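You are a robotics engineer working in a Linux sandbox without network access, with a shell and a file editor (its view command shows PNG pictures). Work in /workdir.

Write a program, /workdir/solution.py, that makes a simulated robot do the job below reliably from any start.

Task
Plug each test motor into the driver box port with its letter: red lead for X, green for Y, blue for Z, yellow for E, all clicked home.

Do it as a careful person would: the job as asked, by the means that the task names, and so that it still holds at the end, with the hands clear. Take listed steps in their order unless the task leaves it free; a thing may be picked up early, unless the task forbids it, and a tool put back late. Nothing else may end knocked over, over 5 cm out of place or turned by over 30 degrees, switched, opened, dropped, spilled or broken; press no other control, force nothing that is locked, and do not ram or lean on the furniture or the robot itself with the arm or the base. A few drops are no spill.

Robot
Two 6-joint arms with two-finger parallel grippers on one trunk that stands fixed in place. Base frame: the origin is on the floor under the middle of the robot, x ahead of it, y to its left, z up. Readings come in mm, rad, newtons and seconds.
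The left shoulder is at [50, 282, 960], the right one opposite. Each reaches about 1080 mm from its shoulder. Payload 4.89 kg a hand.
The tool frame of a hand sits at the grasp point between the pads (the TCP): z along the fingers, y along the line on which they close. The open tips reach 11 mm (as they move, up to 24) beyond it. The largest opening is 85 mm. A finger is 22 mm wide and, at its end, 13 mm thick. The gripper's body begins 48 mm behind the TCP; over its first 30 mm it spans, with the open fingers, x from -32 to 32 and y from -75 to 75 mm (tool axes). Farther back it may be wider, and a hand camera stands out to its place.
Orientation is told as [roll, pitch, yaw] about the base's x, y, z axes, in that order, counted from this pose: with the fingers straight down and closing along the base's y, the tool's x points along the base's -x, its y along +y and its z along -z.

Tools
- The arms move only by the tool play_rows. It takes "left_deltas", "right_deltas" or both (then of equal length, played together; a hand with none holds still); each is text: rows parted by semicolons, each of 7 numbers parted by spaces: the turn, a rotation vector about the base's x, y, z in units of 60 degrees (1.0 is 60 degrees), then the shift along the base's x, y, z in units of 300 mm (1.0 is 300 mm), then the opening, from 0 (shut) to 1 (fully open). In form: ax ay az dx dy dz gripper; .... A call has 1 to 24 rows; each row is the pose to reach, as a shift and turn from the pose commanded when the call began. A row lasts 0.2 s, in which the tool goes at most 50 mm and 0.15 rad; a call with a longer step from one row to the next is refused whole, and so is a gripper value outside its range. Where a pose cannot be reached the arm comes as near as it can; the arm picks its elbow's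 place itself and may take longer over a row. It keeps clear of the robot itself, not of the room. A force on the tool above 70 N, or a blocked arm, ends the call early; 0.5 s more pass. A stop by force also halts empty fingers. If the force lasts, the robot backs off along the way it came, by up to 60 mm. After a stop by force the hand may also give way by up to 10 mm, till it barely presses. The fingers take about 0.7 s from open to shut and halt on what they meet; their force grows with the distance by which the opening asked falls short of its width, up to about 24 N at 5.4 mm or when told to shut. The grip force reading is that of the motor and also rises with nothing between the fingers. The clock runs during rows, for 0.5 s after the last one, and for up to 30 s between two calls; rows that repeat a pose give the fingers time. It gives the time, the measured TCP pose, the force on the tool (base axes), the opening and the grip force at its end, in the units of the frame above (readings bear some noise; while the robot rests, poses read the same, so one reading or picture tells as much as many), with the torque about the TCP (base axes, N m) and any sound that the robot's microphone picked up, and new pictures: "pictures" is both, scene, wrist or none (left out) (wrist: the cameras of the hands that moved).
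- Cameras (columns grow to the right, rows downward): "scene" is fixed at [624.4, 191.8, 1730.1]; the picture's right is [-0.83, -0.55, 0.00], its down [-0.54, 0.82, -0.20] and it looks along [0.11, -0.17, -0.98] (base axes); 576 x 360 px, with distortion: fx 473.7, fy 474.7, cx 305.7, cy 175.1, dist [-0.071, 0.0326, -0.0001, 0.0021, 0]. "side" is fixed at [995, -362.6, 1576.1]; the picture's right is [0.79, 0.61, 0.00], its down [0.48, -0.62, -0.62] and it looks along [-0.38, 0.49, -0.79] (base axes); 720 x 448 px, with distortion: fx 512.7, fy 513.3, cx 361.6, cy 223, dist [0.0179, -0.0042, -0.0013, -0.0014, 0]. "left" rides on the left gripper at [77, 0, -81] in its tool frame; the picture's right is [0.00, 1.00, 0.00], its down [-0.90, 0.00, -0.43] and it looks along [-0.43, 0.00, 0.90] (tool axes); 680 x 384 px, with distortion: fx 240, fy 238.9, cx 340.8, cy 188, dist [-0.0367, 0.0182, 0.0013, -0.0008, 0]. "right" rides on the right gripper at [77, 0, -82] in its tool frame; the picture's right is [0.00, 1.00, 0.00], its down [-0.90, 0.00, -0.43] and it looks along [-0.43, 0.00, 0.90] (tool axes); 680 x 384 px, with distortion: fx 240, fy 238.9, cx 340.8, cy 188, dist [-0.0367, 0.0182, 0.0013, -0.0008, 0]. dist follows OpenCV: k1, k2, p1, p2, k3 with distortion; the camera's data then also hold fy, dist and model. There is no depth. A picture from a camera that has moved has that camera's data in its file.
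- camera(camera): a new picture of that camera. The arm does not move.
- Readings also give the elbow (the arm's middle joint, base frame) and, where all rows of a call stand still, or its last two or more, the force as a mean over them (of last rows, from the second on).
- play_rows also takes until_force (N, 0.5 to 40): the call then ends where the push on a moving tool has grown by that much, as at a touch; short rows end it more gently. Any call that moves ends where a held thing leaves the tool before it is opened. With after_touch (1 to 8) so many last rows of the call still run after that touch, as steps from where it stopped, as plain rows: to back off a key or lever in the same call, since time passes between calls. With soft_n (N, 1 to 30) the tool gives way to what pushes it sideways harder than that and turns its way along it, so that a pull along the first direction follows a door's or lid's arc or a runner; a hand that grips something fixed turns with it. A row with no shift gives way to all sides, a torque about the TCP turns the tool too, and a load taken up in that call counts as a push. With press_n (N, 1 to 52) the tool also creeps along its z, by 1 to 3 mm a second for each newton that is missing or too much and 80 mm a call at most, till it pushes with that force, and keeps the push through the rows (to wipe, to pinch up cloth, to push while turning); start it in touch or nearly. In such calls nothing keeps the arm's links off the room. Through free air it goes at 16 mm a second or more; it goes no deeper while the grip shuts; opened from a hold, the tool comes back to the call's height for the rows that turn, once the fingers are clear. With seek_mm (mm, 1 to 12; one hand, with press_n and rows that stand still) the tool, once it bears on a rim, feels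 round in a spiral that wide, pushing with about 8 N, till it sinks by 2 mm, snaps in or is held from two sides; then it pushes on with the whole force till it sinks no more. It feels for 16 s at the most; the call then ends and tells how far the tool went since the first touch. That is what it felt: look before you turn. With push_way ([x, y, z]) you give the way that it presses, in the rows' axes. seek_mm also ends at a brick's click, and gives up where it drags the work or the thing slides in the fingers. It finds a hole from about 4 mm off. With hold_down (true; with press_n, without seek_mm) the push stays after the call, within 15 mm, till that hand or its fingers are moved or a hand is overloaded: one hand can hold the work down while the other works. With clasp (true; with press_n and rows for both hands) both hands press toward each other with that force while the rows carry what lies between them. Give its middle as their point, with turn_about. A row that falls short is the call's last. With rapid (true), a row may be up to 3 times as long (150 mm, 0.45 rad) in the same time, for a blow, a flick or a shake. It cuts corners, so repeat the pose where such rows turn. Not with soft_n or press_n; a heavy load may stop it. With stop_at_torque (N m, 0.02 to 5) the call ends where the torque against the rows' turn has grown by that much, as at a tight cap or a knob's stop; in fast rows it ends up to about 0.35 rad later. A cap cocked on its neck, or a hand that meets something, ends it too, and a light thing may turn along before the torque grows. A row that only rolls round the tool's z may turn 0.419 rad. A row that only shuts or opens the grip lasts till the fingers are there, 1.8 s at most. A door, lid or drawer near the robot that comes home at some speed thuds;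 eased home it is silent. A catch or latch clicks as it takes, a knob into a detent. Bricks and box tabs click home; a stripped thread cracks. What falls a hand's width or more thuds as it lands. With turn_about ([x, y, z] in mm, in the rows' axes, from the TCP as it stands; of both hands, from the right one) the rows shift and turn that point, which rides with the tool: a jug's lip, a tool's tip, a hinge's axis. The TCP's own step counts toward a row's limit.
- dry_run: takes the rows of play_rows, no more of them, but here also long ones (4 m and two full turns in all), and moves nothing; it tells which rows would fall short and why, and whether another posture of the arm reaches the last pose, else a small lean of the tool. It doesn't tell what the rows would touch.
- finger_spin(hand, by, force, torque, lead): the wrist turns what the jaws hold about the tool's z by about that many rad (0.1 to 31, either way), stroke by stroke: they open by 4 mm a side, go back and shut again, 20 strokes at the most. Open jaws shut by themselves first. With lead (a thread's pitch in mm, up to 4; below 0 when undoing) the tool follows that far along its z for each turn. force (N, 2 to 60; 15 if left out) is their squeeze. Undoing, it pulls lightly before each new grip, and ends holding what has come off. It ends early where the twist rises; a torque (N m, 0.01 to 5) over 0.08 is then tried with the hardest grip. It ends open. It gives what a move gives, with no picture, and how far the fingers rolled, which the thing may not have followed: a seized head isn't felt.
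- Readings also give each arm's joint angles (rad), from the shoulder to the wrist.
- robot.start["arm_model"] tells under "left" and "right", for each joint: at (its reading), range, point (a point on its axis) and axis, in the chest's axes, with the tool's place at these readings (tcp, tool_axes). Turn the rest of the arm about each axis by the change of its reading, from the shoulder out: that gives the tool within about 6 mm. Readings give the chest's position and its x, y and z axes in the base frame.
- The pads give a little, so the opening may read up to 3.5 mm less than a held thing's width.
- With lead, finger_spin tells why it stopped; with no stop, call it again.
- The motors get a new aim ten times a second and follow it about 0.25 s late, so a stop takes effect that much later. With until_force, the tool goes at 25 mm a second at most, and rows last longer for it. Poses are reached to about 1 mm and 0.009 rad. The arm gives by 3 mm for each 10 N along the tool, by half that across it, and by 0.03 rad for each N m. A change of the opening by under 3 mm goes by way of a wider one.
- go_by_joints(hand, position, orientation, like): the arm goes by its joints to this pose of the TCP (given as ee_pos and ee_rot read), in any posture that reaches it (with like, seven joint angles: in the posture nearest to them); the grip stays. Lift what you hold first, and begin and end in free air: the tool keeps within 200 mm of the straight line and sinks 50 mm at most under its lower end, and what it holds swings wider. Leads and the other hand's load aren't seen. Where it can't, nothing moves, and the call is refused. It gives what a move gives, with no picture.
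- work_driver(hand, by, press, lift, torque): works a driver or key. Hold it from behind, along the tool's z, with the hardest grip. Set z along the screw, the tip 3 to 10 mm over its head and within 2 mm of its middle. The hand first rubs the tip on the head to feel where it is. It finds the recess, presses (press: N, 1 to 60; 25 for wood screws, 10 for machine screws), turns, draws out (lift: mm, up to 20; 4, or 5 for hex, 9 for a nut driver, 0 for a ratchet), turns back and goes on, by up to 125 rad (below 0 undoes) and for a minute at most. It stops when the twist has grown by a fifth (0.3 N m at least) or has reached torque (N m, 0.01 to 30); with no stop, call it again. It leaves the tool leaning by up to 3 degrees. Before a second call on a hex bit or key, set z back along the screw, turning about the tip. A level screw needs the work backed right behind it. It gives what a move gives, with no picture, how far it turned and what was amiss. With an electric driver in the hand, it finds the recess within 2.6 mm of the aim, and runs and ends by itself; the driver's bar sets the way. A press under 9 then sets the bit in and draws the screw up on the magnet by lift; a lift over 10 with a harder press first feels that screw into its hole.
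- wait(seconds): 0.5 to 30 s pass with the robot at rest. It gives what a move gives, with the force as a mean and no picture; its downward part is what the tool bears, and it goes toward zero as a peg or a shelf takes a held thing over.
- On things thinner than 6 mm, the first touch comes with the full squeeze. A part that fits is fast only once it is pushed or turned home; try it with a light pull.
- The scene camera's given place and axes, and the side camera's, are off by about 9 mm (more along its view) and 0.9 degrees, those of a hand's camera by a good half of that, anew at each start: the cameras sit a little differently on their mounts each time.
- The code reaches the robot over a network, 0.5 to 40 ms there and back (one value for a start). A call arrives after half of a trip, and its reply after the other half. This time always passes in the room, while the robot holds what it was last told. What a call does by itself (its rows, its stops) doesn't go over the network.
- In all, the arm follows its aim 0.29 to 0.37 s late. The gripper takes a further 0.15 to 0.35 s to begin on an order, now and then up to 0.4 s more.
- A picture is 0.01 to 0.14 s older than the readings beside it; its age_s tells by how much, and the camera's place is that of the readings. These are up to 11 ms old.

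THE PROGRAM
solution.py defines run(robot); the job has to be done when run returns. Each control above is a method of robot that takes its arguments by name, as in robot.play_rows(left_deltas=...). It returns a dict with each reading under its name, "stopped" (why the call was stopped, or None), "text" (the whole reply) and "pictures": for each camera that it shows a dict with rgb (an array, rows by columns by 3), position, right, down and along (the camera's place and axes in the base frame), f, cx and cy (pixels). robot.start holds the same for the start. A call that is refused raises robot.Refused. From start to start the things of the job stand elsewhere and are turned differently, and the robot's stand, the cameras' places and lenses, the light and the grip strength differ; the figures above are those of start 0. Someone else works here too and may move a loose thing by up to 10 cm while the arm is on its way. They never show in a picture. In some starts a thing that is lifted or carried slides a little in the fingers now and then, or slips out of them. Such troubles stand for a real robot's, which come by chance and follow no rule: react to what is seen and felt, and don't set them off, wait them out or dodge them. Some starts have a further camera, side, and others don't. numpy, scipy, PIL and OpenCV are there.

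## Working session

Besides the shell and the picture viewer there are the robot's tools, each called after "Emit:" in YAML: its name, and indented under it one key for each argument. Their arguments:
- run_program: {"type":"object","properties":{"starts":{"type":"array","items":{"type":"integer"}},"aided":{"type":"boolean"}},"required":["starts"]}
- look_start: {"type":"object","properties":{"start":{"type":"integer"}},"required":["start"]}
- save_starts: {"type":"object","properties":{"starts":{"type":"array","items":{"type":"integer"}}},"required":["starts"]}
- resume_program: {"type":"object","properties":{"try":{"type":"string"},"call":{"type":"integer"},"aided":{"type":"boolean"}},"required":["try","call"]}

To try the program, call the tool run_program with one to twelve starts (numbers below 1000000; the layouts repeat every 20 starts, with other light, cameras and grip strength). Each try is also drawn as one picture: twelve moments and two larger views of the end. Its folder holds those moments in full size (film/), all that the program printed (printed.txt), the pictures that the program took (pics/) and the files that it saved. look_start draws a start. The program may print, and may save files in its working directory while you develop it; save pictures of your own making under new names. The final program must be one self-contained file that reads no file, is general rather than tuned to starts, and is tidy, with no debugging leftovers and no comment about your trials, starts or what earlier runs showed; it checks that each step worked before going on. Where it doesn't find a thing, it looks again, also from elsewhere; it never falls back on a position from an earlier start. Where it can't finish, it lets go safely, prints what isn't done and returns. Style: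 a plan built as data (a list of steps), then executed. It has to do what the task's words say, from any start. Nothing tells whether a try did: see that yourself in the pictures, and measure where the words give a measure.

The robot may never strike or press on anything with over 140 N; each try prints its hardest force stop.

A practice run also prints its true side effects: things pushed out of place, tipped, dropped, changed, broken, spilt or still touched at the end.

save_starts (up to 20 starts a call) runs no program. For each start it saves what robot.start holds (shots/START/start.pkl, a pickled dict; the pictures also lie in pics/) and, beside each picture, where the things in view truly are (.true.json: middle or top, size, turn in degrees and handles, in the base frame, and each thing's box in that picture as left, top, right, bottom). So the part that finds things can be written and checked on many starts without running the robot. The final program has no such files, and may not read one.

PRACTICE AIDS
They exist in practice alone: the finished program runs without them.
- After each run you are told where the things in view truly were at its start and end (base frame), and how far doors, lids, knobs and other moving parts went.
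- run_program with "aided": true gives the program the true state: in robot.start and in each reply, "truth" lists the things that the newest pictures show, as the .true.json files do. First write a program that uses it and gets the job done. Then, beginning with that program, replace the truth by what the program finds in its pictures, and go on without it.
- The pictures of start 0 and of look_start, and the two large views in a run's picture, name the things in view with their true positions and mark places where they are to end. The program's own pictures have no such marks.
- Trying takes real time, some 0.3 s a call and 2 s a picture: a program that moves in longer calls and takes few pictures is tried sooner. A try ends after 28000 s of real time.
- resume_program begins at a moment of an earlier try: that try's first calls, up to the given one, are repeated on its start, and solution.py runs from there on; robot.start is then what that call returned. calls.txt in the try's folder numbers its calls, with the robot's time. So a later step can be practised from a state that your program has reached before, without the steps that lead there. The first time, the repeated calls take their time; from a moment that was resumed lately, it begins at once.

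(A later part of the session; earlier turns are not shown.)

```bash
cd /workdir && sed -n 294,356p src/g_job.py; cat src/e_arms.py
```

```text
        """Lay a lead along the table's edge; at first go, the plug that is harder to take goes first."""
        def rank(move):
            cost, _, grasp, _ = move
            return cost + (grasp.cost if grasp else 5) * (1 if self.failed["park", step.colour] else -0.7)

        for _ in range(6):
            plugs, moves = self.scene.plugs(step.colour), []
            if len(plugs) < 2 or step.colour in self.stack:
                break
            astray = [plug for plug in plugs if not in_lane(plug.pose)]
            self.begun["touch up", step.colour] += not astray
            for plug in astray or plugs:
                cost, spot = self.scene.lane_for(plug)
                moves.append((cost, plug, self.side_grasp(plug, spot), spot))
            _, plug, grasp, spot = min(moves, key=rank)
            if grasp:
                self.move_plug(plug, grasp, spot, height=75)
            elif astray and not (self.move_aside(plug) or self.tow(plug) or self.make_room(step.colour, [plug])):
                break
            self.survey()
            if self.rescues():
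                break
        return step.colour in self.stack

    def free(self, step):
        """Move a socket's plug from the rig's foot, while no seated plug of its own lead hinders that."""
        socket, mate = step.socket, self.mate(step.socket)
        for _ in range(2):
            plug = self.plug_for(socket)
            if plug is None or plug.pose.p[0] < -58 or socket.holds(plug.pose) or mate.clicked:
                break
            if (self.side_grasp(plug, socket.seat) and abs(plug.pose.p[1] - mate.y) > 45) or not self.move_aside(plug):
                break
            self.survey()
        return True

    def plug(self, step):
        """Get the lead's plug into a socket, making room for the fingers where they need it."""
        socket = step.socket
        for _ in range(6):
            plug = self.plug_for(socket)
            grasp = plug and self.side_grasp(plug, socket.seat)
            if grasp:
                self.seat(plug, socket, grasp)
            elif not self.make_room(socket.colour, [plug]):
                break
            self.survey()
            if socket.clicked or self.rescues() or (grasp and set(plug.caught or ()) & set(self.waiting(2))):
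                break
        socket.misses += not socket.clicked
        return socket.clicked

    # -------- taking hold

    def untried(self, kind, plug):
        """Whether this kind of grasp hasn't failed yet on a plug where it lies."""
        return all(k != kind or np.linalg.norm(at - plug.pose.p) > 5 for k, at in self.tried)

    def side_grasp(self, plug, goal):
        return self.untried("sides", plug) and not self.scene.covered(plug) and self.scene.by_sides(plug, goal)

    def hover(self, grasp):
        """Bring a hand over its grasp and the other out of the way. Gives the picture from there."""


# ---------------------------------------------------------------- the arms

class Arms:
    """The robot's two hands, led and read in the rig's frame once that is known."""

    TO_TCP = place(0, 0, 24.0)

    def __init__(self, robot):
        self.robot, self.reply = robot, robot.start
        self.frame = place(0, 0, 0)
        self.sounds = []
        self.eyes, self.mounts = {}, {hand: np.zeros(6) for hand in HANDS}
        self.grip = {hand: min(self.opening(hand), 85.0) for hand in HANDS}

    def pose(self, hand):
        tcp = Pose(np.array(self.reply[hand + "_ee_pos"], float),
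                   Rotation.from_euler("xyz", self.reply[hand + "_ee_rot"]).as_matrix())
        return self.frame.inv() @ tcp @ self.TO_TCP.inv()

    def opening(self, hand):
        return self.reply[hand + "_opening"]

    def force(self, hand):
        return np.array(self.reply.get(hand + "_mean force", self.reply[hand + "_force"]), float) @ self.frame.R

    def views(self):
        """The pictures of the last reply. A hand's camera is taken to keep the place on it that was first told."""
        views = []
        for name, picture in self.reply["pictures"].items():
            if name in HANDS:
                hand = self.frame @ self.pose(name)
                picture = dict(picture, position=hand(self.eyes.setdefault(name, hand.inv()(picture["position"]))))
                views.append(View(picture, self.frame, name, self.pose(name), self.opening(name)))
                views[-1].correct(self.mounts[name])
            else:
                views.append(View(picture, self.frame))
        return views

    def strain(self, hand, pose):
        """How hard a pose is for an arm: 0 when easy, 1 at the end of its reach, its wrist's turn or the free room."""
        foot = np.add(self.reply["chest position"], self.robot.start["arm_model"][hand]["point"][0])
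        at = self.frame @ pose
        wrist = at([0, 0, 266.0]) - foot
        bearing = np.degrees(np.arctan2(wrist[1], wrist[0]) + SIDE[hand] * np.arcsin(127.0 / np.hypot(*wrist[:2])))
        across = turn(bearing) @ EY
        link = np.cross(across, at.R[:, 2])
        forearm_end = wrist + SIDE[hand] * 127.0 * across - 100.0 * link / np.linalg.norm(link)
        return max((np.linalg.norm(forearm_end) - 745) / 60, (abs(at.heading - bearing) - 125) / 35,
                   (abs(self.frame.inv()(foot + forearm_end)[1]) - 405) / 40, (-SIDE[hand] * pose.p[1] - 70) / 100, 0.0)

    def row(self, hand, aim):
        """The row that takes a hand from where it is read to be to a pose."""
        now, aim = self.pose(hand) @ self.TO_TCP, aim @ self.TO_TCP
        spin = self.frame.R @ cv2.Rodrigues(aim.R @ now.R.T)[0].ravel() / np.radians(60)
        return " ".join(f"{v:.5f}" for v in (*spin, *(self.frame.R @ (aim.p - now.p) / 300), self.grip[hand] / 85))

    def move(self, paths, pace=42.0, rest=1, **options):
        """Lead hands in step through their poses, `pace` mm a row, and rest for some rows. Tells why it was stopped."""
        def rows_between(starts, goals, shift, spin):
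            steps = np.array([starts[hand].step_to(goals[hand]).reshape(2, 3) for hand in paths])
            return 1 + int(np.max(np.linalg.norm(steps, axis=2) / [shift, spin]))

        at, track = {hand: self.pose(hand) for hand in paths}, []
        for poses in zip(*paths.values()):
            goals = dict(zip(paths, poses))
            count = rows_between(at, goals, pace, 0.13)
            track += [{hand: at[hand].nudged(at[hand].step_to(goals[hand]) * (k + 1) / count) for hand in paths}
                      for k in range(count)]
            at = goals
        track += track[-1:] * rest
        calls = np.array_split(track, (len(track) + 23) // 24)
        for part in calls:
            if rows_between({hand: self.pose(hand) for hand in paths}, part[0], 46, 0.148) > 1:
                return "the arm fell short"
            rows = {hand + "_deltas": "; ".join(self.row(hand, aims[hand]) for aims in part) for hand in paths}
            wanted = {name: value for name, value in options.items() if name != "pictures" or part is calls[-1]}
            self.reply = self.robot.play_rows(**rows, **wanted)
            self.sounds += re.findall("snap|pop", " ".join(re.findall("^heard.*", self.reply["text"], re.M)))
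            trace(self, paths, options)  #DBG
            if self.reply["stopped"]:
                break
        return self.reply["stopped"]

    def off_by(self, hand, goal):
        """How far a hand is from a pose, a turn counting as the shift that it gives 30 mm away."""
        return np.linalg.norm(self.pose(hand).step_to(goal) * [1, 1, 1, 30, 30, 30])

    def reach(self, hand, goal, within):
        """Bring a hand to a goal through free air, making up what it falls short. Tells if it got near."""
        for _ in range(4):
            pose, off = self.pose(hand), self.off_by(hand, goal)
            if off < within or self.move({hand: [pose.nudged(pose.step_to(goal) * (1 if off > 2.5 else 0.7))]}):
                break
        return self.off_by(hand, goal) < within + 3

    def look(self, *hands):
        """New pictures from these hands' cameras."""
        self.move({hand: [self.pose(hand)] for hand in hands}, rest=0, pictures="wrist")
        return [view for view in self.views() if view.hand in hands]

    def set_grip(self, hand, opening, rest=3, **options):
        self.grip[hand] = opening
        return self.move({hand: [self.pose(hand)]}, rest=rest, **options)
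```

```bash
cd /workdir && cat src/f_grasps.py
```

```text
# ---------------------------------------------------------------- where the fingers can go

RIG_BOXES = [((1, -266, 0), (115, 266, 12)), ((0, -81, 0), (71, 81, BOX_TOP))]
RIG_BOXES += [((x0, y - half, 0), (x1, y + half, top)) for y in MOTOR_Y
              for x0, x1, half, top in ((0, 12, 12, 37), (6, 60, 28, 16), (11, 55, 22, 59), (23, 41, 9, 86))]
WORK_AREA = (np.array([-205.0, -285.0]), np.array([-66.0, 315.0]))
LOOP_REACH = -149.0  # no seated lead comes farther out
LANES = (-205.0, -195.0, -186.0, -176.0, -167.0)  # between the loops and the table's edge
INLAND = (-125.0, -110.0, -95.0)  # between the lanes and the rig
BRINK = -218.0  # a plug farther out might fall off the table
SPAN = 378.0  # between a lead's plugs when it is drawn straight
TAUT = 345.0  # between the ends of a cable that draws its far plug along
DANGLING = 412.0  # a plug held this high has all of its lead off the table
FAR = np.array([1000.0, 0.0])


@dataclass
class Socket:
    name: str
    colour: str
    y: float
    clicked: bool = False
    misses: int = 0

    @property
    def seat(self):
        """The pose of a plug that is home."""
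        return place(-BODY[0], self.y, SOCKET_Z)

    def holds(self, pose):
        """Whether a plug at this pose has its nose in the socket."""
        return bool((abs(self.seat.inv()(pose.p)) < [8, 4, 5]).all() and abs(pose.heading) < 20)


@dataclass
class Grasp:
    """A way to take hold: `kind` is "sides" or "ends" of a plug, or "cable", which has a `path` to pull along."""
    kind: str
    hand: str
    pose: Pose
    opening: float
    cost: float
    path: list = None


@lru_cache
def hand_points(opening):
    """Points on the outside of a hand, in its own frame."""
    gap = opening / 2
    profile = np.array([(11, gap, 12), (11, gap, 0), (11, gap + 6.5, 0), (11, gap + 6.5, 7), (11, gap + 13, 8),
                        (11, gap + 13, 40), (13, gap + 30, 42), (18, gap + 31, 60), (19, 70, 95), (19, 72, 122)])
    edge = np.vstack([np.linspace(a, b, int(np.linalg.norm(b - a) / 6) + 1, endpoint=False)
                      for a, b in zip(profile, profile[1:])])
    fingers = [edge * [across, side, 1] for across in (-1, -0.33, 0.33, 1) for side in (-1, 1)]
    return np.vstack(fingers + [np.mgrid[-97:56:19.0, -45:46:15.0, 104:105].reshape(3, -1).T])


def distance_to(boxes, points):
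    """The least distance from points to boxes; below zero inside one."""
    boxes = np.array(boxes, float)
    out = np.maximum(boxes[:, None, 0] - points, points - boxes[:, None, 1])
    return (np.linalg.norm(np.maximum(out, 0), axis=2) + np.minimum(out.max(axis=2), 0)).min()


def lowered(pose, opening, floor):
    """The hand's pose moved up or down till its lowest point is at this height."""
    return pose.shifted(EZ * (floor - pose(hand_points(opening))[:, 2].min()))


def levelled(pose):
    """A lying plug's pose without the small tilts that pictures can't tell."""
    pitch = np.degrees(np.arcsin(-pose.R[2, 0]))
    return place(*pose.p[:2], pose.p[2] if pose.p[2] > 8 else BODY[2], pose.heading, pitch if abs(pitch) > 6 else 0)


def beside_rig(pose):
    """Whether a plug lies past an end of the rig's board, so that its cable may run beneath that."""
    return pose.p[0] > -4 and abs(pose.p[1]) > 270 and pose.p[2] < 16


def lift_off(pose):
    """The first poses of a plug that is lifted; beside the rig it is slid out first."""
    path = [pose.shifted([-24 - pose.p[0], 0, 0.5])] if beside_rig(pose) else []
    return path + [((path or [pose])[0] @ place(-4, 0, 0)).shifted([-3, 0, 16])]


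def outside(point):
    """How far a place lies outside the work area."""
    return np.linalg.norm(point[:2] - np.clip(point[:2], *WORK_AREA))


def in_lane(pose):
    return BRINK < pose.p[0] < LOOP_REACH - 9


def lane_before(count):
    """The lane for a lead that is parked while so many others still lie near the rig; the last of them stays there."""
    return LANES[-1] - 19 * max(count - 1, 0)


def laid_from(start, x, length):
    """The pose of a plug that lies at this x, a length to the left of its lead's other plug (or, below 0, right)."""
    y = start.p[1] + np.sign(length) * np.sqrt(length ** 2 - (x - start.p[0]) ** 2)
    return place(x, y, BODY[2], np.degrees(np.arctan2(y - start.p[1], x - start.p[0])))


def cheapest(options):
    return min((option for option in options if option), key=lambda option: option.cost, default=None)


class Scene:
    """What the last pictures show of the leads, and the grasps that it leaves room for."""

    def __init__(self, arms, sockets, views, loose):
        self.arms, self.sockets, self.views, self.loose = arms, sockets, views, loose
        self.boxes = RIG_BOXES + [((x0, s.y - half, 0), (0, s.y + half, top)) for s in sockets if s.clicked
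                                  for x0, half, top in ((-33, 8, 32), (-50, 3, 27))]
        self.cables, self.lines = {}, {}
        for colour in TINT:
            ends = self.ends(colour)
            if len(ends) == 2 and self.plugs(colour):
                cable = self.cables[colour] = trace_cable(views, colour, *(end(CABLE_START) for end in ends))
                self.lines[colour] = np.vstack([ends[0](SPINE[::-1]), cable[::3], ends[1](SPINE)])[:, :2]
        traced = [colour for colour, cable in self.cables.items() if len(cable) > 20]
        self.under = {pair for pair in itertools.permutations(traced, 2) if self.lies_under(*pair)}
        self.on_plugs = Counter()
        for plug, (width, weight) in itertools.product(loose, ((4, 2.1), (7, 0.9))):
            for other in cables_at(views, plug.colour, levelled(plug.pose), (-11, 9), 0, width, 8):
                self.on_plugs[plug.colour, other] += weight

    def lies_under(self, colour, other):
        """Whether the other lead lies on this one's cable or on one of its loose plugs."""
        def least(a, b, points):
            cable = self.cables[a][4:-4]
            near = cdist(cable[:, :2], points).min(axis=1) < 5
            return showing(self.views, a, b, cable)[:, near].min(axis=1).mean() if near.any() else np.nan

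        own, theirs = least(colour, other, self.lines[other]), least(other, colour, self.lines[colour])
        bodies = np.vstack([plug.pose(SPINE[3:-3])[:, :2] for plug in self.plugs(colour)])
        return (own < 0.55 and not own > theirs + 0.3) or least(other, colour, bodies) > 0.6

    def pile(self, stack):
        """Where leads touch that were laid down in a known order, trust that order over the pictures."""
        for low, high in itertools.combinations([colour for colour in stack if colour in self.lines], 2):
            if cdist(self.lines[low], self.lines[high]).min() < 12:
                self.under = self.under - {(high, low)} | {(low, high)}

    def plugs(self, colour):
        """A lead's loose plugs, from left to right."""
        return sorted((plug for plug in self.loose if plug.colour == colour), key=lambda plug: -plug.pose.p[1])

    def ends(self, colour):
        """The poses of a lead's plugs as far as they are known, the loose ones first."""
        return [plug.pose for plug in self.plugs(colour)] + [s.seat for s in self.sockets
                                                             if s.colour == colour and s.clicked]

    def twin(self, plug):
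        """The plug at the other end of a plug's lead, if that one is loose too."""
        return next((other for other in self.plugs(plug.colour) if other is not plug), None)

    def at_brink(self, plug):
        """Whether a loose lead's plug is about to fall off the table, or will be when its cable springs straight."""
        twin = self.twin(plug)
        spring = max(SPAN - 15 - np.linalg.norm(twin.pose.p - plug.pose.p), 0) if twin else 0
        return bool(twin and min(plug.pose.p[0], plug.pose([spring, 0, 0])[0]) < BRINK)

    def hanging(self, colour):
        """Whether a lead's cable goes over the table's edge with no plug in sight at that end."""
        ends = self.ends(colour)
        return len(ends) == 1 and trace_cable(self.views, colour, ends[0](CABLE_START))[:, 0].min(initial=0) < BRINK - 8

    def parked(self, colour):
        """Whether a lead lies out of the reach of the loops that the others will make."""
        return colour in self.lines and all(x < LOOP_REACH or abs(y) > 260 for x, y in self.lines[colour])

    def depth(self, colour):
        """How far a lead's loose plugs lie from the rig."""
        return -np.mean([plug.pose.p[0] for plug in self.plugs(colour)] or [0])

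    def hooks(self, plug, way, others):
        """How many of the other leads lie on a plug's lead where the plug would pass over them, going along x."""
        over = [self.lines[other].T for other in others if (plug.colour, other) in self.under]
        return sum(((abs(y - plug.pose.p[1]) < 30) & (way * (x - plug.pose.p[0]) > -8)).any() for x, y in over)

    def tangle(self, colour, way, others):
        """How much it would stir the others to move a lead toward the rig (way 1) or away from it (-1)."""
        over = sum(((colour, other) in self.under) + self.on_plugs[colour, other] for other in others)
        return over + 2 * sum(self.hooks(plug, way, others) for plug in self.plugs(colour))

    def lane_for(self, plug, least_pull=0):
        """The cost of laying a lead along the table's edge, beginning with this plug, and the plug's place for that.

        The lead is swung about its other plug or drawn along; if it were pushed, that plug would be shoved away.
        """
        here, there, line = plug.pose, self.twin(plug).pose, self.lines[plug.colour][:, 0]
        way = np.copysign(1, here.p[1] - there.p[1])
        others = [other for other in self.lines if other != plug.colour]
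        near = [self.lines[other] for other in others if not self.parked(other)]
        cables, waiting = np.vstack([self.lines[other] for other in others] + [FAR]), np.vstack(near + [FAR])
        bodies = np.vstack([other.pose(SPINE)[:, :2] for other in self.loose if other.colour != plug.colour] + [FAR])
        bow = (line - np.linspace(line[0], line[-1], len(line))).max()
        lane = min(lane_before(len(near)), max(LOOP_REACH - 8 - bow, LANES[1]))

        def move_cost(start, end):
            spine = end(SPINE)[:, :2]
            return (2.5 + np.linalg.norm(end.p - start.p) / 150 + outside(end.p) / 3 + max(LANES[1] - end.p[0], 0) / 10
                    + max(26 - cdist(spine, cables).min(), 0) / 6 + max(36 - cdist(spine, bodies).min(), 0) / 2)

        def chord_cost(a, b):
            chord = np.linspace(a.p[:2], b.p[:2], 96)
            return (abs(chord[:, 0].mean() - lane) / 25 + (cdist(chord, cables).min(axis=1) < 10).sum() / 25
                    + 2 * (cdist(chord, waiting).min() < 5) + 3 * (cdist(chord, bodies).min() < 14))

        options = []
        for x, pull in itertools.product(LANES, range(least_pull, 151, 15)):
            spot = laid_from(there, x, way * (SPAN + pull))
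            drawn = there.shifted((spot.p - there.p) * pull / (SPAN + pull))
            ends = [laid_from(spot, other_x, -way * SPAN) for other_x in LANES]
            rest = [move_cost(drawn, end) + chord_cost(spot, end) for end in ends]
            if in_lane(drawn):
                rest.append(chord_cost(spot, drawn) + (move_cost(drawn, drawn) - 2.5 if pull else 0))
            options.append((move_cost(here, spot) + pull / 80 + min(rest), spot))
        return min(options, key=lambda option: option[0])

    def swung(self, plug, xs):
        """The best place for a plug at one of these x, with its lead drawn out and swung about its other plug."""
        there = next(end for end in self.ends(plug.colour) if end is not plug.pose)
        length = np.copysign(SPAN if self.twin(plug) else CABLE_LENGTH, plug.pose.p[1] - there.p[1])
        spots = [laid_from(there, x, length) for x in xs]
        return min(spots, key=lambda spot: self.resting_cost(plug, spot) + spot.p[0] / 30)

    def room(self, pose, opening, but=None):
        """How near a hand at this pose comes to the rig or to a plug other than `but`."""
        points = pose(hand_points(opening))
        near = [plug for plug in self.loose if plug is not but and np.linalg.norm(plug.pose.p - pose.p) < 70]
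        return min([distance_to(self.boxes, points)]
                   + [distance_to([((BOOT_END, -8, -40), (NOSE_TIP, 8, 6))], plug.pose.inv()(points)) for plug in near])

    def covered(self, plug):
        """Whether another lead's cable lies across a plug, where the fingers would catch it."""
        def shows(length, inner, outer, height):
            return cables_at(self.views, plug.colour, levelled(plug.pose), length, inner, outer, height)

        over_an_end = shows((13, 19), 0, 3, 5) or shows((-20, -13), 0, 1, 5)
        return shows((-11, 9), 0, 4, 8) or (over_an_end and shows((-13, 9), 10, 19, 4))

    def by_sides(self, plug, goal, hands=HANDS):
        """The best grasp across a plug's width, for bringing it to a goal."""
        lying = levelled(plug.pose)
        beside = bool(cables_at(self.views, plug.colour, lying, (-14, 12), 10, 20, -4))
        floor = max(lying.p[2] - 4.5, 5.0 if beside else 1.5)
        options = []
        for lean, roll, opening in itertools.product((20, 12, 28), (0, -8, 8), (27.0, 22.0)):
            hold = place(-1.5, 0, 0, 0, -lean, roll)
            pose = lowered(lying @ hold, opening, floor)
            room = self.room(pose, opening, plug)
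            for hand in hands if room > 2 else ():
                strain = max(self.arms.strain(hand, p) for p in (pose, goal @ place(0, 0, 0, 0, -lean)))
                awkward = abs(lean - (12 if beside else 20)) / 20 + abs(roll) / 8 + (opening < 25) / 2 + beside
                crossing = max(-SIDE[hand] * (pose.p[1] + goal.p[1]), 0) / 200
                if strain < 1:
                    options.append(Grasp("sides", hand, pose, opening, awkward + crossing + strain + 4 / room))
        return cheapest(options)

    def resting_cost(self, plug, pose):
        """How unfit a place is for leaving a plug there, to be taken by its sides next."""
        room = min(self.room(lowered(pose @ place(-1.5, 0, 0, 0, -20), 27.0, 1.5), 27.0, plug),
                   *(np.linalg.norm(other.pose.p - pose.p) - 30 for other in self.loose if other is not plug), 12)
        cables = len(cables_at(self.views, plug.colour, pose, (-20, 20), 0, 22, -4))
        seated = [s for s in self.sockets if s.colour == plug.colour and s.clicked]
        taut = max([np.linalg.norm(pose([BOOT_END, 0, 0]) - [-50, s.y, 0]) - CABLE_LENGTH + 50 for s in seated] + [0])
        strain = min(self.arms.strain(hand, pose @ place(0, 0, 0, 0, -25)) for hand in HANDS)
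        twin = self.twin(plug)
        before, after = (np.linalg.norm(p.p - twin.pose.p) if twin else 0 for p in (plug.pose, pose))
        shove = max(before - after, 0)
        return (12 - room) / 3 + cables + outside(pose.p) / 10 + taut / 5 + shove / 12 + 3 * max(strain - 0.6, 0)

    def by_ends(self, plug, hands=HANDS):
        """The best grasp across a plug's length, with the fingertips resting on its nose and its boot."""
        lying, options = levelled(plug.pose), []
        if any(cables_at(self.views, plug.colour, lying, end, 0, 9, 4) for end in ((13, 22), (-22, -13))):
            return None
        for yaw, lean, back in itertools.product((-90, 90), (0, 7, 14, 21), (0, 3, 6)):
            pose = lying @ place(0, 0, 0, yaw) @ place(-back, 0, 3.3, 0, -lean)
            room = self.room(pose, 32.0, plug)
            for hand in hands if room > 1.2 else ():
                strain = self.arms.strain(hand, pose)
                if strain < 1:
                    cost = lean / 15 + back / 6 + strain + 3 / room + abs(pose.heading) / 90
                    options.append(Grasp("ends", hand, pose, 32.0, cost))
        return cheapest(options)

    def spot_for(self, plug, grasp):
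        """A better place to lie for a plug that is held by this grasp; None if the hand can't get to any."""
        lying = levelled(plug.pose)
        shifts = itertools.product((-115, -100, -85, -70, -55, -40, -25, 0, 25), (-40, -20, 0, 20, 40))
        yaws = (0, -np.sign(lying.heading) * max(abs(lying.heading) - 105, 15))
        spots = [place(lying.p[0] + x, lying.p[1] + y, BODY[2], lying.heading + yaw)
                 for x, y in shifts for yaw in yaws if np.hypot(x, y) > 22 and lying.p[0] + x < WORK_AREA[1][0]]
        spots = [spot for spot in spots if self.arms.strain(grasp.hand, spot @ lying.inv() @ grasp.pose) < 1]
        return min(spots, default=None, key=lambda spot: self.resting_cost(plug, spot)
                   + 0.012 * np.linalg.norm(lying.step_to(spot) * [1, 1, 0, 0, 0, 30]))

    def by_cable(self, plug, cable, skip):
        """The best grasp on a cable (points 5 mm apart from its plug on), with a pull that frees the plug."""
        def along(k):
            line = cable[max(k - 2, 0)] - cable[k + 2]
            return place(*cable[k][:2], BODY[2], np.degrees(np.arctan2(line[1], line[0])))

        twin, pulls, options = self.twin(plug), {}, []
        for k in range(3, min(len(cable) - 3, 16), 3):
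            shoved = twin.pose([5.0 * k + 25, 0, 0]) if twin else along(k).p
            if shoved[0] > LANES[1] or not twin:
                pulls[k] = self.resting_cost(plug, along(k)) + outside(shoved) / 10 + k / 10
        for k in range(5, min(len(cable) - 3, 38), 2):
            at, short = along(k), min((j for j in pulls if j <= k), key=pulls.get, default=None)
            if (short is None or outside(at.p) > 35 or any(np.linalg.norm(at.p - point) < 15 for point in skip)
                    or cables_at(self.views, plug.colour, at, (-14, 14), 0, 16, -3)):
                continue
            for hand, about, lean, swerve in itertools.product(HANDS, (0, 180), (0, 12), (0, -25, 25, -50, 50)):
                pose = lowered(at @ place(0, 0, 0, about, -lean), 18.0, 0.5)
                end = Pose(pose.p - turn(swerve) @ at.R[:, 0] * (5.0 * short + 25), turn(swerve) @ pose.R)
                strain = max(self.arms.strain(hand, p) for p in (pose, end))
                if strain < 1 and outside(end.p) < 10 and self.room(pose, 18.0) > 2.5:
                    path = [pose.shifted(14 * EZ), end.shifted(14 * EZ)]
                    if min(distance_to(self.boxes, p(hand_points(18.0))) for p in path) > 2.5:
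                        cost = pulls[short] + k / 20 + strain + lean / 20 + abs(swerve) / 40 + abs(pose.heading) / 180
                        options.append(Grasp("cable", hand, pose, 18.0, cost, path))
        return cheapest(options)
```

```bash
cd /workdir && cat src/c_leads.py src/z_debug.py e2.py cl.sh lg.sh sm.sh build.sh
```

```text
# ---------------------------------------------------------------- the leads in pictures

# Tints are log(red / green) and log(blue / green); DULL lies between grey and wood.
TINT = {"red": (1.04, -0.08), "green": (-0.67, -0.87), "blue": (-0.45, 0.53), "yellow": (0.12, -1.22)}
DULL = np.array([0.08, -0.18])
ROUNDING = 1.9  # of the body's edges
NOSE = (np.array([12.0, -6, -3]), np.array([NOSE_TIP, 6, 3]))
BOOT = (np.array([-26.0, -4, -4]), np.array([-12.0, 4, 4]))
INSIDE = np.array(list(itertools.product((-9, -4.5, 0, 4.5, 9), (-5, 0, 5), (-1, 4.5))), float)
BESIDE = np.array(list(itertools.product((-8, 0, 8), (-17, 17), (2,))), float)


@dataclass(eq=False)
class Plug:
    colour: str
    pose: Pose
    caught: list = None  # the other leads whose cables the fingers took along with it


def work_grid(z, scale):
    """Points at one height over all of the table on which the leads may lie."""
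    return plane_grid([-115, 50, z], -EY, -EX, 900, 380, scale)


def tints(rgb):
    logs = np.log(rgb + 10)
    return logs[..., ::2] - logs[..., 1:2]


def tint_strength(rgb, colour):
    """How much colours lean toward a lead's: about 1 on its plugs, 0 on dull things."""
    tint, aim = tints(rgb) - DULL, TINT[colour] - DULL
    along, across = tint @ aim / (aim @ aim), abs(tint @ [aim[1], -aim[0]]) / (aim @ aim)
    return along - 3 * np.maximum(across - 0.05 - 0.3 * along, 0)


def colour_map(view, colour):
    """For each pixel, from 0 to 1, how much it shows this lead's colour."""
    if colour not in view.cache:
        view.cache[colour] = np.clip((tint_strength(view.rgb, colour) - 0.27) / 0.3, 0, 1).astype(np.float32)
    return view.cache[colour]


def colour_at(views, colour, points):
    """How much of the colour each view shows at these points; NaN where it can't see them."""
    pixels = [view.project(points) for view in views]
    return np.array([np.where(sample(view.open, uv) > 0.5, sample(colour_map(view, colour), uv), np.nan)
                     for view, uv in zip(views, pixels)])


def agreed(values):
    """The least of the views' values; 0 where none has one."""
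    return np.nan_to_num(np.fmin.reduce(values, axis=0))


def behind(box, eye, points):
    """Which points a box (low and high corner) hides from an eye."""
    line = points - eye
    cuts = (np.array(box)[:, None] - eye) / np.where(abs(line) < 1e-9, 1e-9, line)
    enter, leave = cuts.min(axis=0).max(axis=-1), cuts.max(axis=0).min(axis=-1)
    return (enter < leave) & (enter < 1)


def outline(view, pose):
    """Points (plug's frame) on the body's outline in a view, with their pixel places and outward directions."""
    eye, core = pose.inv()(view.camera.p), BODY - ROUNDING
    points, runs = [], []
    for axis in range(3):
        a, b = (axis + 1) % 3, (axis + 2) % 3
        for sign_a, sign_b in itertools.product((-1, 1), repeat=2):
            if (sign_a * eye[a] > core[a]) != (sign_b * eye[b] > core[b]):
                for t in np.linspace(-0.8, 0.8, round(core[axis] * 0.8) + 1):
                    points.append(core * np.roll([t, sign_a, sign_b], axis))
                    runs.append(np.eye(3)[axis])
    points, runs = np.array(points), np.array(runs)
    pixels = view.project(pose(points))
    run = view.project(pose(points + runs)) - pixels
    length = np.linalg.norm(run, axis=1)
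    out = run[:, ::-1] * [1, -1] / np.maximum(length, 1e-6)[:, None]
    out *= np.sign(((pixels - view.project(pose.p)) * out).sum(axis=1))[:, None]
    keep = ~behind(NOSE, eye, points) & ~behind(BOOT, eye, points) & (length > 0.3 * length.max())
    return points[keep], pixels[keep], out[keep]


def find_edges(view, colour, pose, reach):
    """Where the coloured body's edge lies, within `reach` mm of the outline at this pose."""
    points, pixels, out = outline(view, pose)
    scale = view.focus[0] / np.linalg.norm(pose.p - view.camera.p)
    pixels = pixels + out * ROUNDING * scale
    half = max(round(reach * scale * 2), 2)
    steps = np.arange(-half - 5, half + 6) / 2
    profile = sample(colour_map(view, colour), pixels[:, None] + steps[:, None] * out[:, None])
    drop = ndimage.correlate1d(profile, np.r_[np.ones(5), 0, -np.ones(5)] / 5, axis=1)[:, 5:-5]
    best = np.argmax(drop - 0.15 * abs(steps[5:-5]) / steps[-6], axis=1)
    found, good = pixels + steps[5 + best, None] * out, drop.max(axis=1) > 0.4
    # The edge is then set where half of the colour is gone, which is the same place on any background.
    for _ in range(2):
        rgb = sample(view.rgb, found[:, None] + np.arange(-2.5, 2.6, 0.5)[:, None] * out[:, None])
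        chroma = rgb - rgb.mean(axis=2, keepdims=True)
        outer = chroma[:, -2:].mean(axis=1, keepdims=True)
        contrast = chroma[:, :2].mean(axis=1, keepdims=True) - outer
        share = ((chroma - outer) * contrast).sum(axis=2) / ((contrast ** 2).sum(axis=2) + 1)
        found = found + (np.clip(share, 0, 1).mean(axis=1) - 0.5)[:, None] * 5.5 * out
    good &= sample(view.open, found + 2 * out) > 0.5
    return points[good], (found - out * ROUNDING * scale)[good], out[good]


def fit_plug(views, colour, pose, spread, prior=None):
    """The pose that fits the body's outline to the pictures, within a spread (mm, degrees) of the prior."""
    prior, spread = prior or pose, np.r_[spread[:3], np.radians(spread[3:])]
    for reach in (4.0, 2.0, 1.0):
        edges = [(view, *find_edges(view, colour, pose, reach)) for view in views]

        def misfit(step):
            moved = prior.nudged(step)
            off = [((view.project(moved(points)) - found) * out).sum(axis=1) for view, points, found, out in edges]
            return np.r_[np.arcsinh(np.concatenate(off) / (0.25 * reach)) * 0.4 * reach, step / spread]

        pose = prior.nudged(optimize.least_squares(misfit, prior.step_to(pose), x_scale=spread, xtol=1e-3).x)
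    return pose


def likeness(views, colour, poses):
    """For each pose, how well the body is filled with its colour, and how well a white nose and a black boot show."""
    points = np.array([pose(np.vstack([INSIDE, BESIDE])) for pose in poses])
    shown = colour_at(views, colour, points)
    fill = agreed(shown[..., :len(INSIDE)]).mean(axis=1) - 0.5 * agreed(shown[..., len(INSIDE):]).mean(axis=1)
    tips = np.array([pose([[17.5, -2.5, 2], [17.5, 2.5, 2], [-16, 0, 1.5], [-18, 0, 1]]) for pose in poses])
    white, black = [], []
    for view in views:
        level = np.median(sample(view.rgb, view.project(points[:, :len(INSIDE)])).max(axis=2), axis=1) + 10
        pixels = view.project(tips)
        rgb = sample(view.rgb, pixels) / level[:, None, None]
        seen = sample(view.open, pixels) > 0.5
        white.append((np.clip((rgb.min(axis=2) - 0.55) / 0.3, 0, 1) * seen)[:, :2].mean(axis=1))
        black.append((np.clip((0.7 - rgb.max(axis=2)) / 0.3, 0, 1) * seen)[:, 2:].mean(axis=1))
    return fill, (np.max(white, axis=0) + np.max(black, axis=0)) / 2


def search_plug(views, colour, poses):
    fill, ends = likeness(views, colour, poses)
    return poses[int(np.argmax(fill + 0.4 * ends))]


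def find_plugs(views, colour, seated, earlier=()):
    """The lead's loose plugs that show in these pictures of the work area, given the poses of its seated ones.

    A plug that was seen earlier is also known where its colour still shows from under another lead.
    """
    grids = np.array([work_grid(z, 0.5) for z in (8, 17, 26, 36)])
    shown, plugs = colour_at(views, colour, grids), []
    searched = ndimage.uniform_filter(agreed(shown), (1, 25, 25)) > 0.55

    def rule_out(pose):
        for view, values in zip(views, shown):
            eye, points = pose.inv()(view.camera.p), pose.inv()(grids.reshape(-1, 3))
            values[behind((-BODY - 1, BODY + 1), eye, 2 * points - eye).reshape(values.shape)] = 0

    for pose in seated:
        rule_out(pose)
    for _ in range(6):
        solid = ndimage.uniform_filter(agreed(shown), (1, 6, 6)) * ~searched - 0.004 * grids[..., 2]
        best = np.unravel_index(np.argmax(solid), solid.shape)
        if solid[best] < 0.45 or len(plugs) + len(seated) == 2:
            break
        x, y, z = grids[best]
        searched[:, np.linalg.norm(grids[0, ..., :2] - [x, y], axis=-1) < 15] = True
        pose = search_plug(views, colour, [place(x + dx, y + dy, z - 2, yaw) for yaw in range(-180, 180, 12)
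                                           for dx, dy in itertools.product((-4, 0, 4), repeat=2)])
        fits = [fit_plug(views, colour, pose @ place(0, 0, 0, yaw), (6, 6, 4, 3, 4, 20)) for yaw in (0, 90)]
        pose = search_plug(views, colour, [fit @ place(0, 0, 0, yaw) for fit in fits for yaw in (0, 180)])
        (fill,), (ends,) = likeness(views, colour, [pose])
        apart = all(np.linalg.norm(pose.p - other.p) > 12 for other in seated + [plug.pose for plug in plugs])
        vivid = np.percentile([tint_strength(sample(v.rgb, v.project(pose(INSIDE))), colour) for v in views], 75) > 0.57
        if fill > 0.55 and ends > 0.25 and apart and vivid:
            plugs.append(Plug(colour, pose))
            rule_out(pose)
    for plug in earlier:
        apart = all(np.linalg.norm(plug.pose.p - other.pose.p) > 60 for other in plugs)
        if (len(plugs) + len(seated) < 2 and apart and likeness(views, colour, [plug.pose])[0][0] > 0.15
                and cables_at(views, colour, plug.pose, (-11, 9), 0, 9, 6)):
            plugs.append(plug)
    return plugs


def trace_cable(views, colour, start, end=None):
    """Points 1 mm apart along a lead's cable, from one place to another or else as far as the cable shows."""
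    grid = work_grid(3, 0.4)
    values = colour_at(views, colour, grid)
    shown = np.nansum(values, axis=0) / np.maximum(np.isfinite(values).sum(axis=0), 1) * (grid[..., 0] > TABLE_EDGE)
    cost, index = 1 / (0.04 + shown.ravel()), np.arange(shown.size).reshape(shown.shape)
    pairs = [(index[:, :-1], index[:, 1:]), (index[:-1], index[1:]), (index[:-1, :-1], index[1:, 1:]),
             (index[:-1, 1:], index[1:, :-1])]
    a, b = (np.concatenate([pair[k].ravel() for pair in pairs]) for k in (0, 1))
    places = grid.reshape(-1, 3)
    weights = np.linalg.norm(places[a] - places[b], axis=1) * (cost[a] + cost[b]) / 2

    def nearest(point):
        return int(np.argmin(np.linalg.norm(places[:, :2] - point[:2], axis=1)))

    graph = coo_matrix((weights, (a, b)), (shown.size,) * 2).tocsr()
    far, before = csgraph.dijkstra(graph, directed=False, indices=nearest(start), return_predecessors=True)
    chain = [int(np.argmax(far * (shown.ravel() > 0.45) * (far < 1100))) if end is None else nearest(end)]
    while before[chain[-1]] >= 0:
        chain.append(before[chain[-1]])
    path = ndimage.gaussian_filter1d(places[chain[::-1]], 2.0, axis=0, mode="nearest")
    along = np.r_[0, np.cumsum(np.linalg.norm(np.diff(path, axis=0), axis=1))]
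    return np.array([np.interp(np.arange(along[-1]), along, axis) for axis in path.T]).T


def showing(views, colour, other, cable):
    """For each view and point of a cable, how well it shows: about 1 when bare and 0 with the other lead on it."""
    run, shown = np.gradient(cable, axis=0), []
    across = np.cross(EZ, run) / np.linalg.norm(run, axis=1)[:, None]
    strip = cable[:, None] + np.arange(-7, 7.1, 0.5)[:, None] * across[:, None]
    for view in views:
        tint = tints(sample(view.rgb, view.project(strip)))
        rivals = np.median(tint[:, [0, -1]], axis=(0, 1)), np.array(TINT[other])
        shares = [(tint - rival) @ (TINT[colour] - rival) / np.sum((TINT[colour] - rival) ** 2) for rival in rivals]
        best = np.min(shares, axis=0).max(axis=1)
        shown.append(best / max(np.median(best), 0.1))
    return np.array(shown)


def cables_at(views, colour, pose, length, inner, outer, height, least=3):
    """The other leads that show, in all views, in the strips on both sides of a pose's x axis."""
    strips = np.mgrid[length[0]:length[1] + 1:2.0, inner:outer + 1:1.5, height:height + 1].reshape(3, -1).T
    points = pose(np.vstack([strips, strips * [1, -1, 1]]))
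    seeing = [view for view in views if sample(view.open, view.project(points)).mean() > 0.6]
    return [other for other in TINT if seeing and other != colour
            and (np.nan_to_num(colour_at(seeing, other, points)) > 0.5).sum(axis=1).min() >= least]


import pickle, time
np.set_printoptions(precision=1, suppress=True, linewidth=250)
_LOG = open("log.txt", "w"); _REC = []; _A = [None]; _N = [0]
def _say(*a): print(*a, file=_LOG, flush=True)
def _e(p):
    e = Rotation.from_matrix(p.R).as_euler("xyz", degrees=True)
    return "(%.1f %.1f %.1f|%.0f %.0f %.0f)" % (*p.p, e[2], e[1], e[0])
def _truth(colour=None):
    t = _A[0].reply.get("truth")
    if not t: return []
    t = t["things"] if isinstance(t, dict) else t
    return [(q["name"].split()[0], _A[0].frame.inv() @ place(*q["centre"], q["yaw"] + 90, 90 - q["tilt"]) @ place(-4, 0, 0)) for q in t if "plug" in q["name"] and (not colour or q["name"].startswith(colour))]
def _near(colour, pose):
    T = _truth(colour)
    return "true " + _e(min(T, key=lambda t: np.linalg.norm(t[1].p - pose.p))[1]) if T else ""
def trace(arms, paths, options):
    _A[0] = arms; r = arms.reply; _N[0] += 1
    known = ("time_s", "left_", "right_", "chest", "left joints", "right joints", "stopped in")
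    extra = [l[:150] for l in r["text"].split("\n") if l and not l.startswith(known)]
    _say("   #%d %.1f" % (_N[0], r["time_s"]), *["%s%s off %s F%s o%.1f" % (h[0], _e(arms.pose(h)), arms.pose(h).p - paths[h][-1].p, arms.force(h), arms.opening(h)) for h in paths], {k: v for k, v in options.items() if k != "push_way"} or "", (r["stopped"] or "")[:110], extra or "")
    if r.get("pictures"):
        q = dict(r); q["n"] = _N[0]; _REC.append(q)
def note(kind, *a):
    if kind == "survey":
        _say("survey", "".join(s.name[0] + s.name[-1] for s in a[0].sockets if s.clicked), *["%s(%.0f %.0f %.0f|%.0f)" % (p.colour[0], *p.pose.p, p.pose.heading) for p in a[0].loose], *sorted(x[0] + "<" + y[0] for x, y in a[0].under), *["%s_%s%.0f" % (x[0], y[0], w) for (x, y), w in a[0].on_plugs.items() if w], "[" + "".join(c[0] for c in a[1]) + "]")
        for c, q in _truth():
            if not any(p.colour == c and np.linalg.norm(p.pose.p - q.p) < 4 and abs(wrap(p.pose.heading - q.heading)) < 12 for p in a[0].loose) and not any(s.clicked and np.linalg.norm(s.seat.p - q.p) < 2.5 for s in a[0].sockets):
                _say("  MISMATCH", c, _e(q))
    elif kind == "in hand":
        _say(" in hand", a[0], _e(a[2]), "->", _e(a[3]), _near(a[0], a[3]), "rel", _e(a[1].pose.inv() @ a[3]))
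    elif kind == "closer":
        _say(" closer", a[0], _e(a[2]), "->", _e(a[3]), _near(a[0], a[3]), "%.2f %.2f" % a[4:])
    elif kind in ("sides", "ends", "cable"):
        g = a[0]; _say(" " + kind, g and (g.hand, _e(g.pose), g.opening, round(float(g.cost), 2), g.path and _e(g.path[-1])))
    elif kind in ("aim", "pushed", "touched", "sought"):
        h = min(HANDS, key=lambda h: np.linalg.norm(_A[0].pose(h).p - a[0].seat.p))
        _say(" " + kind, _e(a[0].seat.inv() @ _A[0].pose(h) @ a[1]))
    else: _say(kind, *a)
_run = run
def run(robot):
    t = time.time()
    try: _run(robot)
    finally:
        pickle.dump(_REC, open("rec.pkl", "wb"))
        if _A[0]: pickle.dump((_A[0].frame.p, _A[0].frame.R, _A[0].mounts), open("cal.pkl", "wb")); _say("rig", _e(_A[0].frame), "real", round(time.time() - t))

_work = Job.work
def work(self):
    """forced troubles, then the normal work"""
    self.survey(); a = self.arms
    mode = int(abs(self.scene.loose[0].pose.p[1])) % 2
    _plug = Job.plug; state = {"n": 0}
    def plug(job, step):
        ok = _plug(job, step)
        if ok and len(job.open_sockets(step.colour)) == 1:
            state["n"] += 1
            if state["n"] in (2, 4):
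                p = job.scene.plugs(step.colour)
                g = p and job.side_grasp(p[0], p[0].pose)
                held = g and job.take(p[0], g, p[0].pose)
                if held:
                    _say("FORCED HANG")
                    y = step.socket.y + np.clip(p[0].pose.p[1] - step.socket.y, -130, 130)
                    s = levelled(p[0].pose)
                    a.move({g.hand: [q @ held.inv() for q in (s.shifted(40 * EZ), place(-310, y, 40, np.sign(s.heading) * 120))]}, pace=20)
                    job.let_go(g.hand, 30.0); job.survey()
        return ok
    Job.plug = plug
    _work(self)
Job.work = work
#!/bin/bash
./lg.sh runs/$1 | grep -v -e "in hand" -e "^ aim" -e "^ pushed" -e "^ closer" -e "^ touched" -e seek_mm -e "TOUCH $" -e "out of reach" -e "step free" -e "heard: snap" | sed -E "s/ sides \('(.)[a-z]*', '\(([-0-9]+)\.. ([-0-9]+)\..[^']*', [0-9.]+, ([0-9.]+), None\)/ S\1(\2 \3) \4/; s/ ends \('(.)[a-z]*', '\(([-0-9]+)\.. ([-0-9]+)\..[^']*', [0-9.]+, ([0-9.]+), None\)/ E\1(\2 \3) \4/; s/^survey/>/; s/ [0-9]+\|/|/g" | awk '/^( S| E|to )/{printf "%s ", $0; next} {print}' | cut -c1-230
#!/bin/bash
# compact log: hides routine lines
grep -v -e "^step clear" $1/log.txt | awk '/^   #/{ if ($0 ~ /heard|stopped|held|could|short/) { match($0,/#[0-9]+/); n=substr($0,RSTART,RLENGTH); s=$0; sub(/.*F\[/,"F[",s); gsub(/stopped in row [0-9]+ \((left|right) hand\): /,"",s); gsub(/the force on the tool changed by as much as was asked[^\[]*/,"TOUCH ",s); print "   " n, substr(s,1,170)}; next} {print substr($0,1,230)}'
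#!/bin/bash
# one-line summary per try plus anomalies
for d in runs/$1_*; do echo "== ${d##*start}: $(grep -c '^survey' $d/log.txt) surveys, $(grep -c '^to ' $d/log.txt) moves, $(grep -c '^ aim' $d/log.txt) aims, $(grep -c '^ ends' $d/log.txt) ends, minx $(grep '^survey' $d/log.txt | grep -oE '\(-[0-9]+' | tr -d '(' | sort -n | head -1) | $(tail -1 $d/printed.txt)"; ./lg.sh $d | grep -E "MISMATCH|pop|thud|left the|^ cable|tip over|reach|limit|step save|None$" | grep -v "^step park" | cut -c1-130 | awk '!s[$0]++' | head -${2:-8}; done
#!/bin/bash
# build.sh dbg | final
cd /workdir
if [ "$1" = final ]; then cat src/[a-y]_*.py | grep -v '#DBG$' > solution.py; else cat src/[a-z]_*.py > solution.py; fi
python -c "import ast;ast.parse(open('solution.py').read())"; wc -l solution.py
```

```bash
cd /workdir && ls runs | tail -20; for s in 161 165; do echo "=== $s"; ./cl.sh 021_start$s | grep -n -A200 "FORCED HANG" | head -70; done
```

```text
018_start136
018_start137
018_start138
019_start137
020_start140
020_start143
020_start147
020_start148
020_start149
020_start150
020_start151
020_start154
020_start155
020_start156
020_start157
020_start159
021_start161
021_start164
021_start165
021_start172
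=== 161
30: Sl(-205 121) 1.18 FORCED HANG
31-> pEmEmX g(-167 286|91) g(-179 -88|-91) b(-192 177|103) b(-195 -195|-97) b<g g_b3 [bg]
32-  MISMATCH red (-266.5 -108.1 -138.5|149 85 0)
33-step plug red port X
34- cable ('right', '(-127.0 -132.1 0.5|-10 0 0)', 18.0, 2.89, '(-69.4 -171.9 14.5|-35 0 0)')
35-> pEmEmX g(-167 286|91) g(-179 -88|-91) b(-192 177|103) b(-195 -195|-97) b<g g_b3 [bg]
36-  MISMATCH red (-264.4 -130.6 -100.6|118 79 0)
37- cable ('right', '(-211.6 -144.2 0.5|14 0 0)', 18.0, 3.12, '(-172.8 -134.4 14.5|14 0 0)')
38-> pEmEmX r(-246 -171|-59) g(-167 289|93) g(-179 -83|-91) b(-192 179|101) b(-194 -192|-98) b<g r<b g_y1 g_b3 [bg]
39-  MISMATCH red (-265.4 -140.5 -101.6|125 80 0)
40-> pEmEmX r(-246 -172|-67) g(-167 289|85) g(-180 -83|-90) b(-192 179|101) b(-195 -192|-99) b<g r<b g_b3 [bg]
41-  MISMATCH red (-265.4 -140.5 -101.6|125 80 0)
42-> pEmEmX r(-246 -172|-57) g(-167 289|92) g(-180 -83|-90) b(-192 179|102) b(-195 -192|-99) b<g r<b g_b3 [bg]
43-  MISMATCH red (-265.4 -140.5 -101.6|125 80 0)
44- cable ('right', '(-165.0 -144.0 2.8|-11 -12 0)', 18.0, 7.66, '(-66.7 -162.7 16.8|-11 -12 0)')
45-> pEmEmX r(-250 -86|87) g(-167 289|93) g(-180 -83|-90) b(-192 179|101) b(-194 -192|-98) b<g r<b g_b3 [bg]
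46-  MISMATCH red (-267.3 -142.0 -74.7|117 73 0)
47-> pEmEmX g(-167 288|92) g(-179 -83|-90) b(-192 179|101) b(-194 -192|-98) b<g g_b3 [bg]
48-  MISMATCH red (-267.3 -142.0 -74.7|117 73 0)
49-step plug red port X
50- cable ('right', '(-162.5 -166.2 0.5|-19 0 0)', 18.0, 7.76, '(-82.1 -194.0 14.5|-19 0 0)')
51-> pEmEmX r(-250 -105|-106) g(-167 288|85) g(-180 -83|-91) b(-192 179|101) b(-194 -191|-94) b<g r<b g_b3 [bg]
52-  MISMATCH red (-268.0 -165.8 -73.7|130 73 0)
53-> pEmEmX g(-167 289|85) g(-180 -83|-90) b(-192 179|101) b(-194 -192|-99) b<g g_b3 [bg]
54-  MISMATCH red (-268.0 -165.8 -73.7|130 73 0)
55- cable ('right', '(-154.4 -208.9 0.5|-15 0 0)', 18.0, 2.28, '(-86.8 -227.1 14.5|-15 0 0)')
56-> pEmEmX r(-250 -105|-104) g(-167 288|86) g(-180 -83|-92) b(-192 179|102) b(-194 -191|-94) b<g r<b g_b3 [bg]
57-  MISMATCH red (-268.0 -165.8 -73.7|130 73 0)
58-> pEmEmX r(-251 -111|-98) g(-167 288|86) g(-180 -83|-91) b(-192 178|101) b(-194 -190|-95) b<g r<b g_b3 [bg]
59-  MISMATCH red (-268.0 -165.8 -73.7|130 73 0)
60-> pEmEmX r(-251 -105|79) g(-167 289|93) g(-180 -83|-90) b(-192 179|101) b(-194 -192|-94) b<g r<b g_b3 [bg]
61-  MISMATCH red (-268.0 -165.8 -73.7|130 73 0)
62- cable ('right', '(-221.7 -171.3 0.5|-16 0 0)', 18.0, 7.4, '(-154.3 -190.1 14.5|-16 0 0)')
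63-> pEmEmX r(-263 -102|106) g(-167 290|85) g(-180 -83|-90) b(-192 180|102) b(-162 -192|-73) b<g r<b g_b3 [bg]
64-  MISMATCH red (-268.0 -174.4 -55.9|119 66 0)
65-step plug green motor Y
66- Sl(-167 286) 0.05 > pEmYmEmX r(-255 -122|-68) g(-180 -66|-94) b(-191 179|101) b(-161 -193|-79) b<g r<b b_r3 [b]
67-  MISMATCH red (-268.0 -174.4 -55.9|119 66 0)
68-step plug green port Y
69- Sl(-179 -64) 1.27  sought (-0.4 -0.2 2.2|0 4 0)
70-> pYpEmYmEmX r(-255 -122|-67) b(-161 -192|-79) b(-192 179|100) r<b b_r3 [b]
71-  MISMATCH red (-268.0 -174.4 -55.9|119 66 0)
72-step plug blue port Z
73- Sl(-190 177) 0.04 > pYpZpEmYmEmX r(-266 -105|116) b(-150 -253|-65) r<b []
74-  MISMATCH red (-268.0 -174.4 -55.9|119 66 0)
75: Sr(-151 -250) 0.05 FORCED HANG
76-> pYpZpEmYmEmX r(-249 -155|32) []
77-  MISMATCH red (-272.1 -125.5 -88.6|139 77 0)
78-  MISMATCH blue (-263.2 -119.8 -119.6|-171 81 -0)
79-step plug blue motor Z
80- cable ('right', '(-189.1 -92.3 0.5|31 0 0)', 18.0, 0.72, '(-154.7 -71.8 14.5|31 0 0)')
81-> pYpZpEmYmEmX r(-249 -155|32) []
82-  MISMATCH red (-272.1 -125.5 -88.6|139 77 0)
83-  MISMATCH blue (-263.2 -119.8 -119.6|-171 81 -0)
84- cable ('right', '(-205.0 -78.7 0.5|40 0 0)', 18.0, 1.57, '(-151.6 -33.5 14.5|40 0 0)')
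85-> pYpZpEmYmEmX []
86-  MISMATCH red (-272.1 -125.5 -88.6|139 77 0)
87-  MISMATCH blue (-266.3 -60.0 -129.6|171 82 0)
88-step haul blue None
89- Sl(-13 -19) 1.64    #338 F[-0.3 -0.2 -0.3] o16.1   ['heard: pop']
90-> pYpEmYmEmX b(-158 -21|12) []
91-  MISMATCH red (-272.1 -125.5 -88.6|139 77 0)
92-  MISMATCH blue (-258.6 -3.5 -281.6|-125 82 -0)
93-step haul red None
94- Sr(-13 -149) 1.37    #356 F[-0.3  0.2  0.5] o15.9   ['heard: pop']
95-> pYpEmYmE r(-157 -121|-107) r(-184 155|103) b(-158 -21|12) []
96-  MISMATCH blue (-258.6 -3.5 -281.6|-125 82 -0)
97-step haul blue None
98- Sr(-154 -20) 0.04 tip over [-153.5  -20.5   16.8]
99- Sr(-161 -23) 0.04 tip over [-159.   -24.7   16.8]
=== 165
30: Sr(-184 -61) 0.09 FORCED HANG
31-> pXpZpEmYmEmXmZ []
32-  MISMATCH green (-268.7 188.6 -138.2|-152 85 0)
33-step haul green None
34- Sl(-13 225) 1.22    #182 F[0.7 0.6 0.4] o16.1   ['heard: pop']
35-   #189 F[0.1 0.1 0.1] o22.1   ['heard: thud, thud']
36-> pXpZpEmEmXmZ []
37-  MISMATCH green (-393.1 185.4 -730.7|35 -22 -0)
38-  MISMATCH green (-124.4 132.4 -734.2|100 0 0)
39-step plug green port Y
40-step plug green motor Y
41-step plug green port Y
42-step plug green motor Y
43-step plug green port Y
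44-rig (888.2 69.8 740.2|0 0 0) real 569
```

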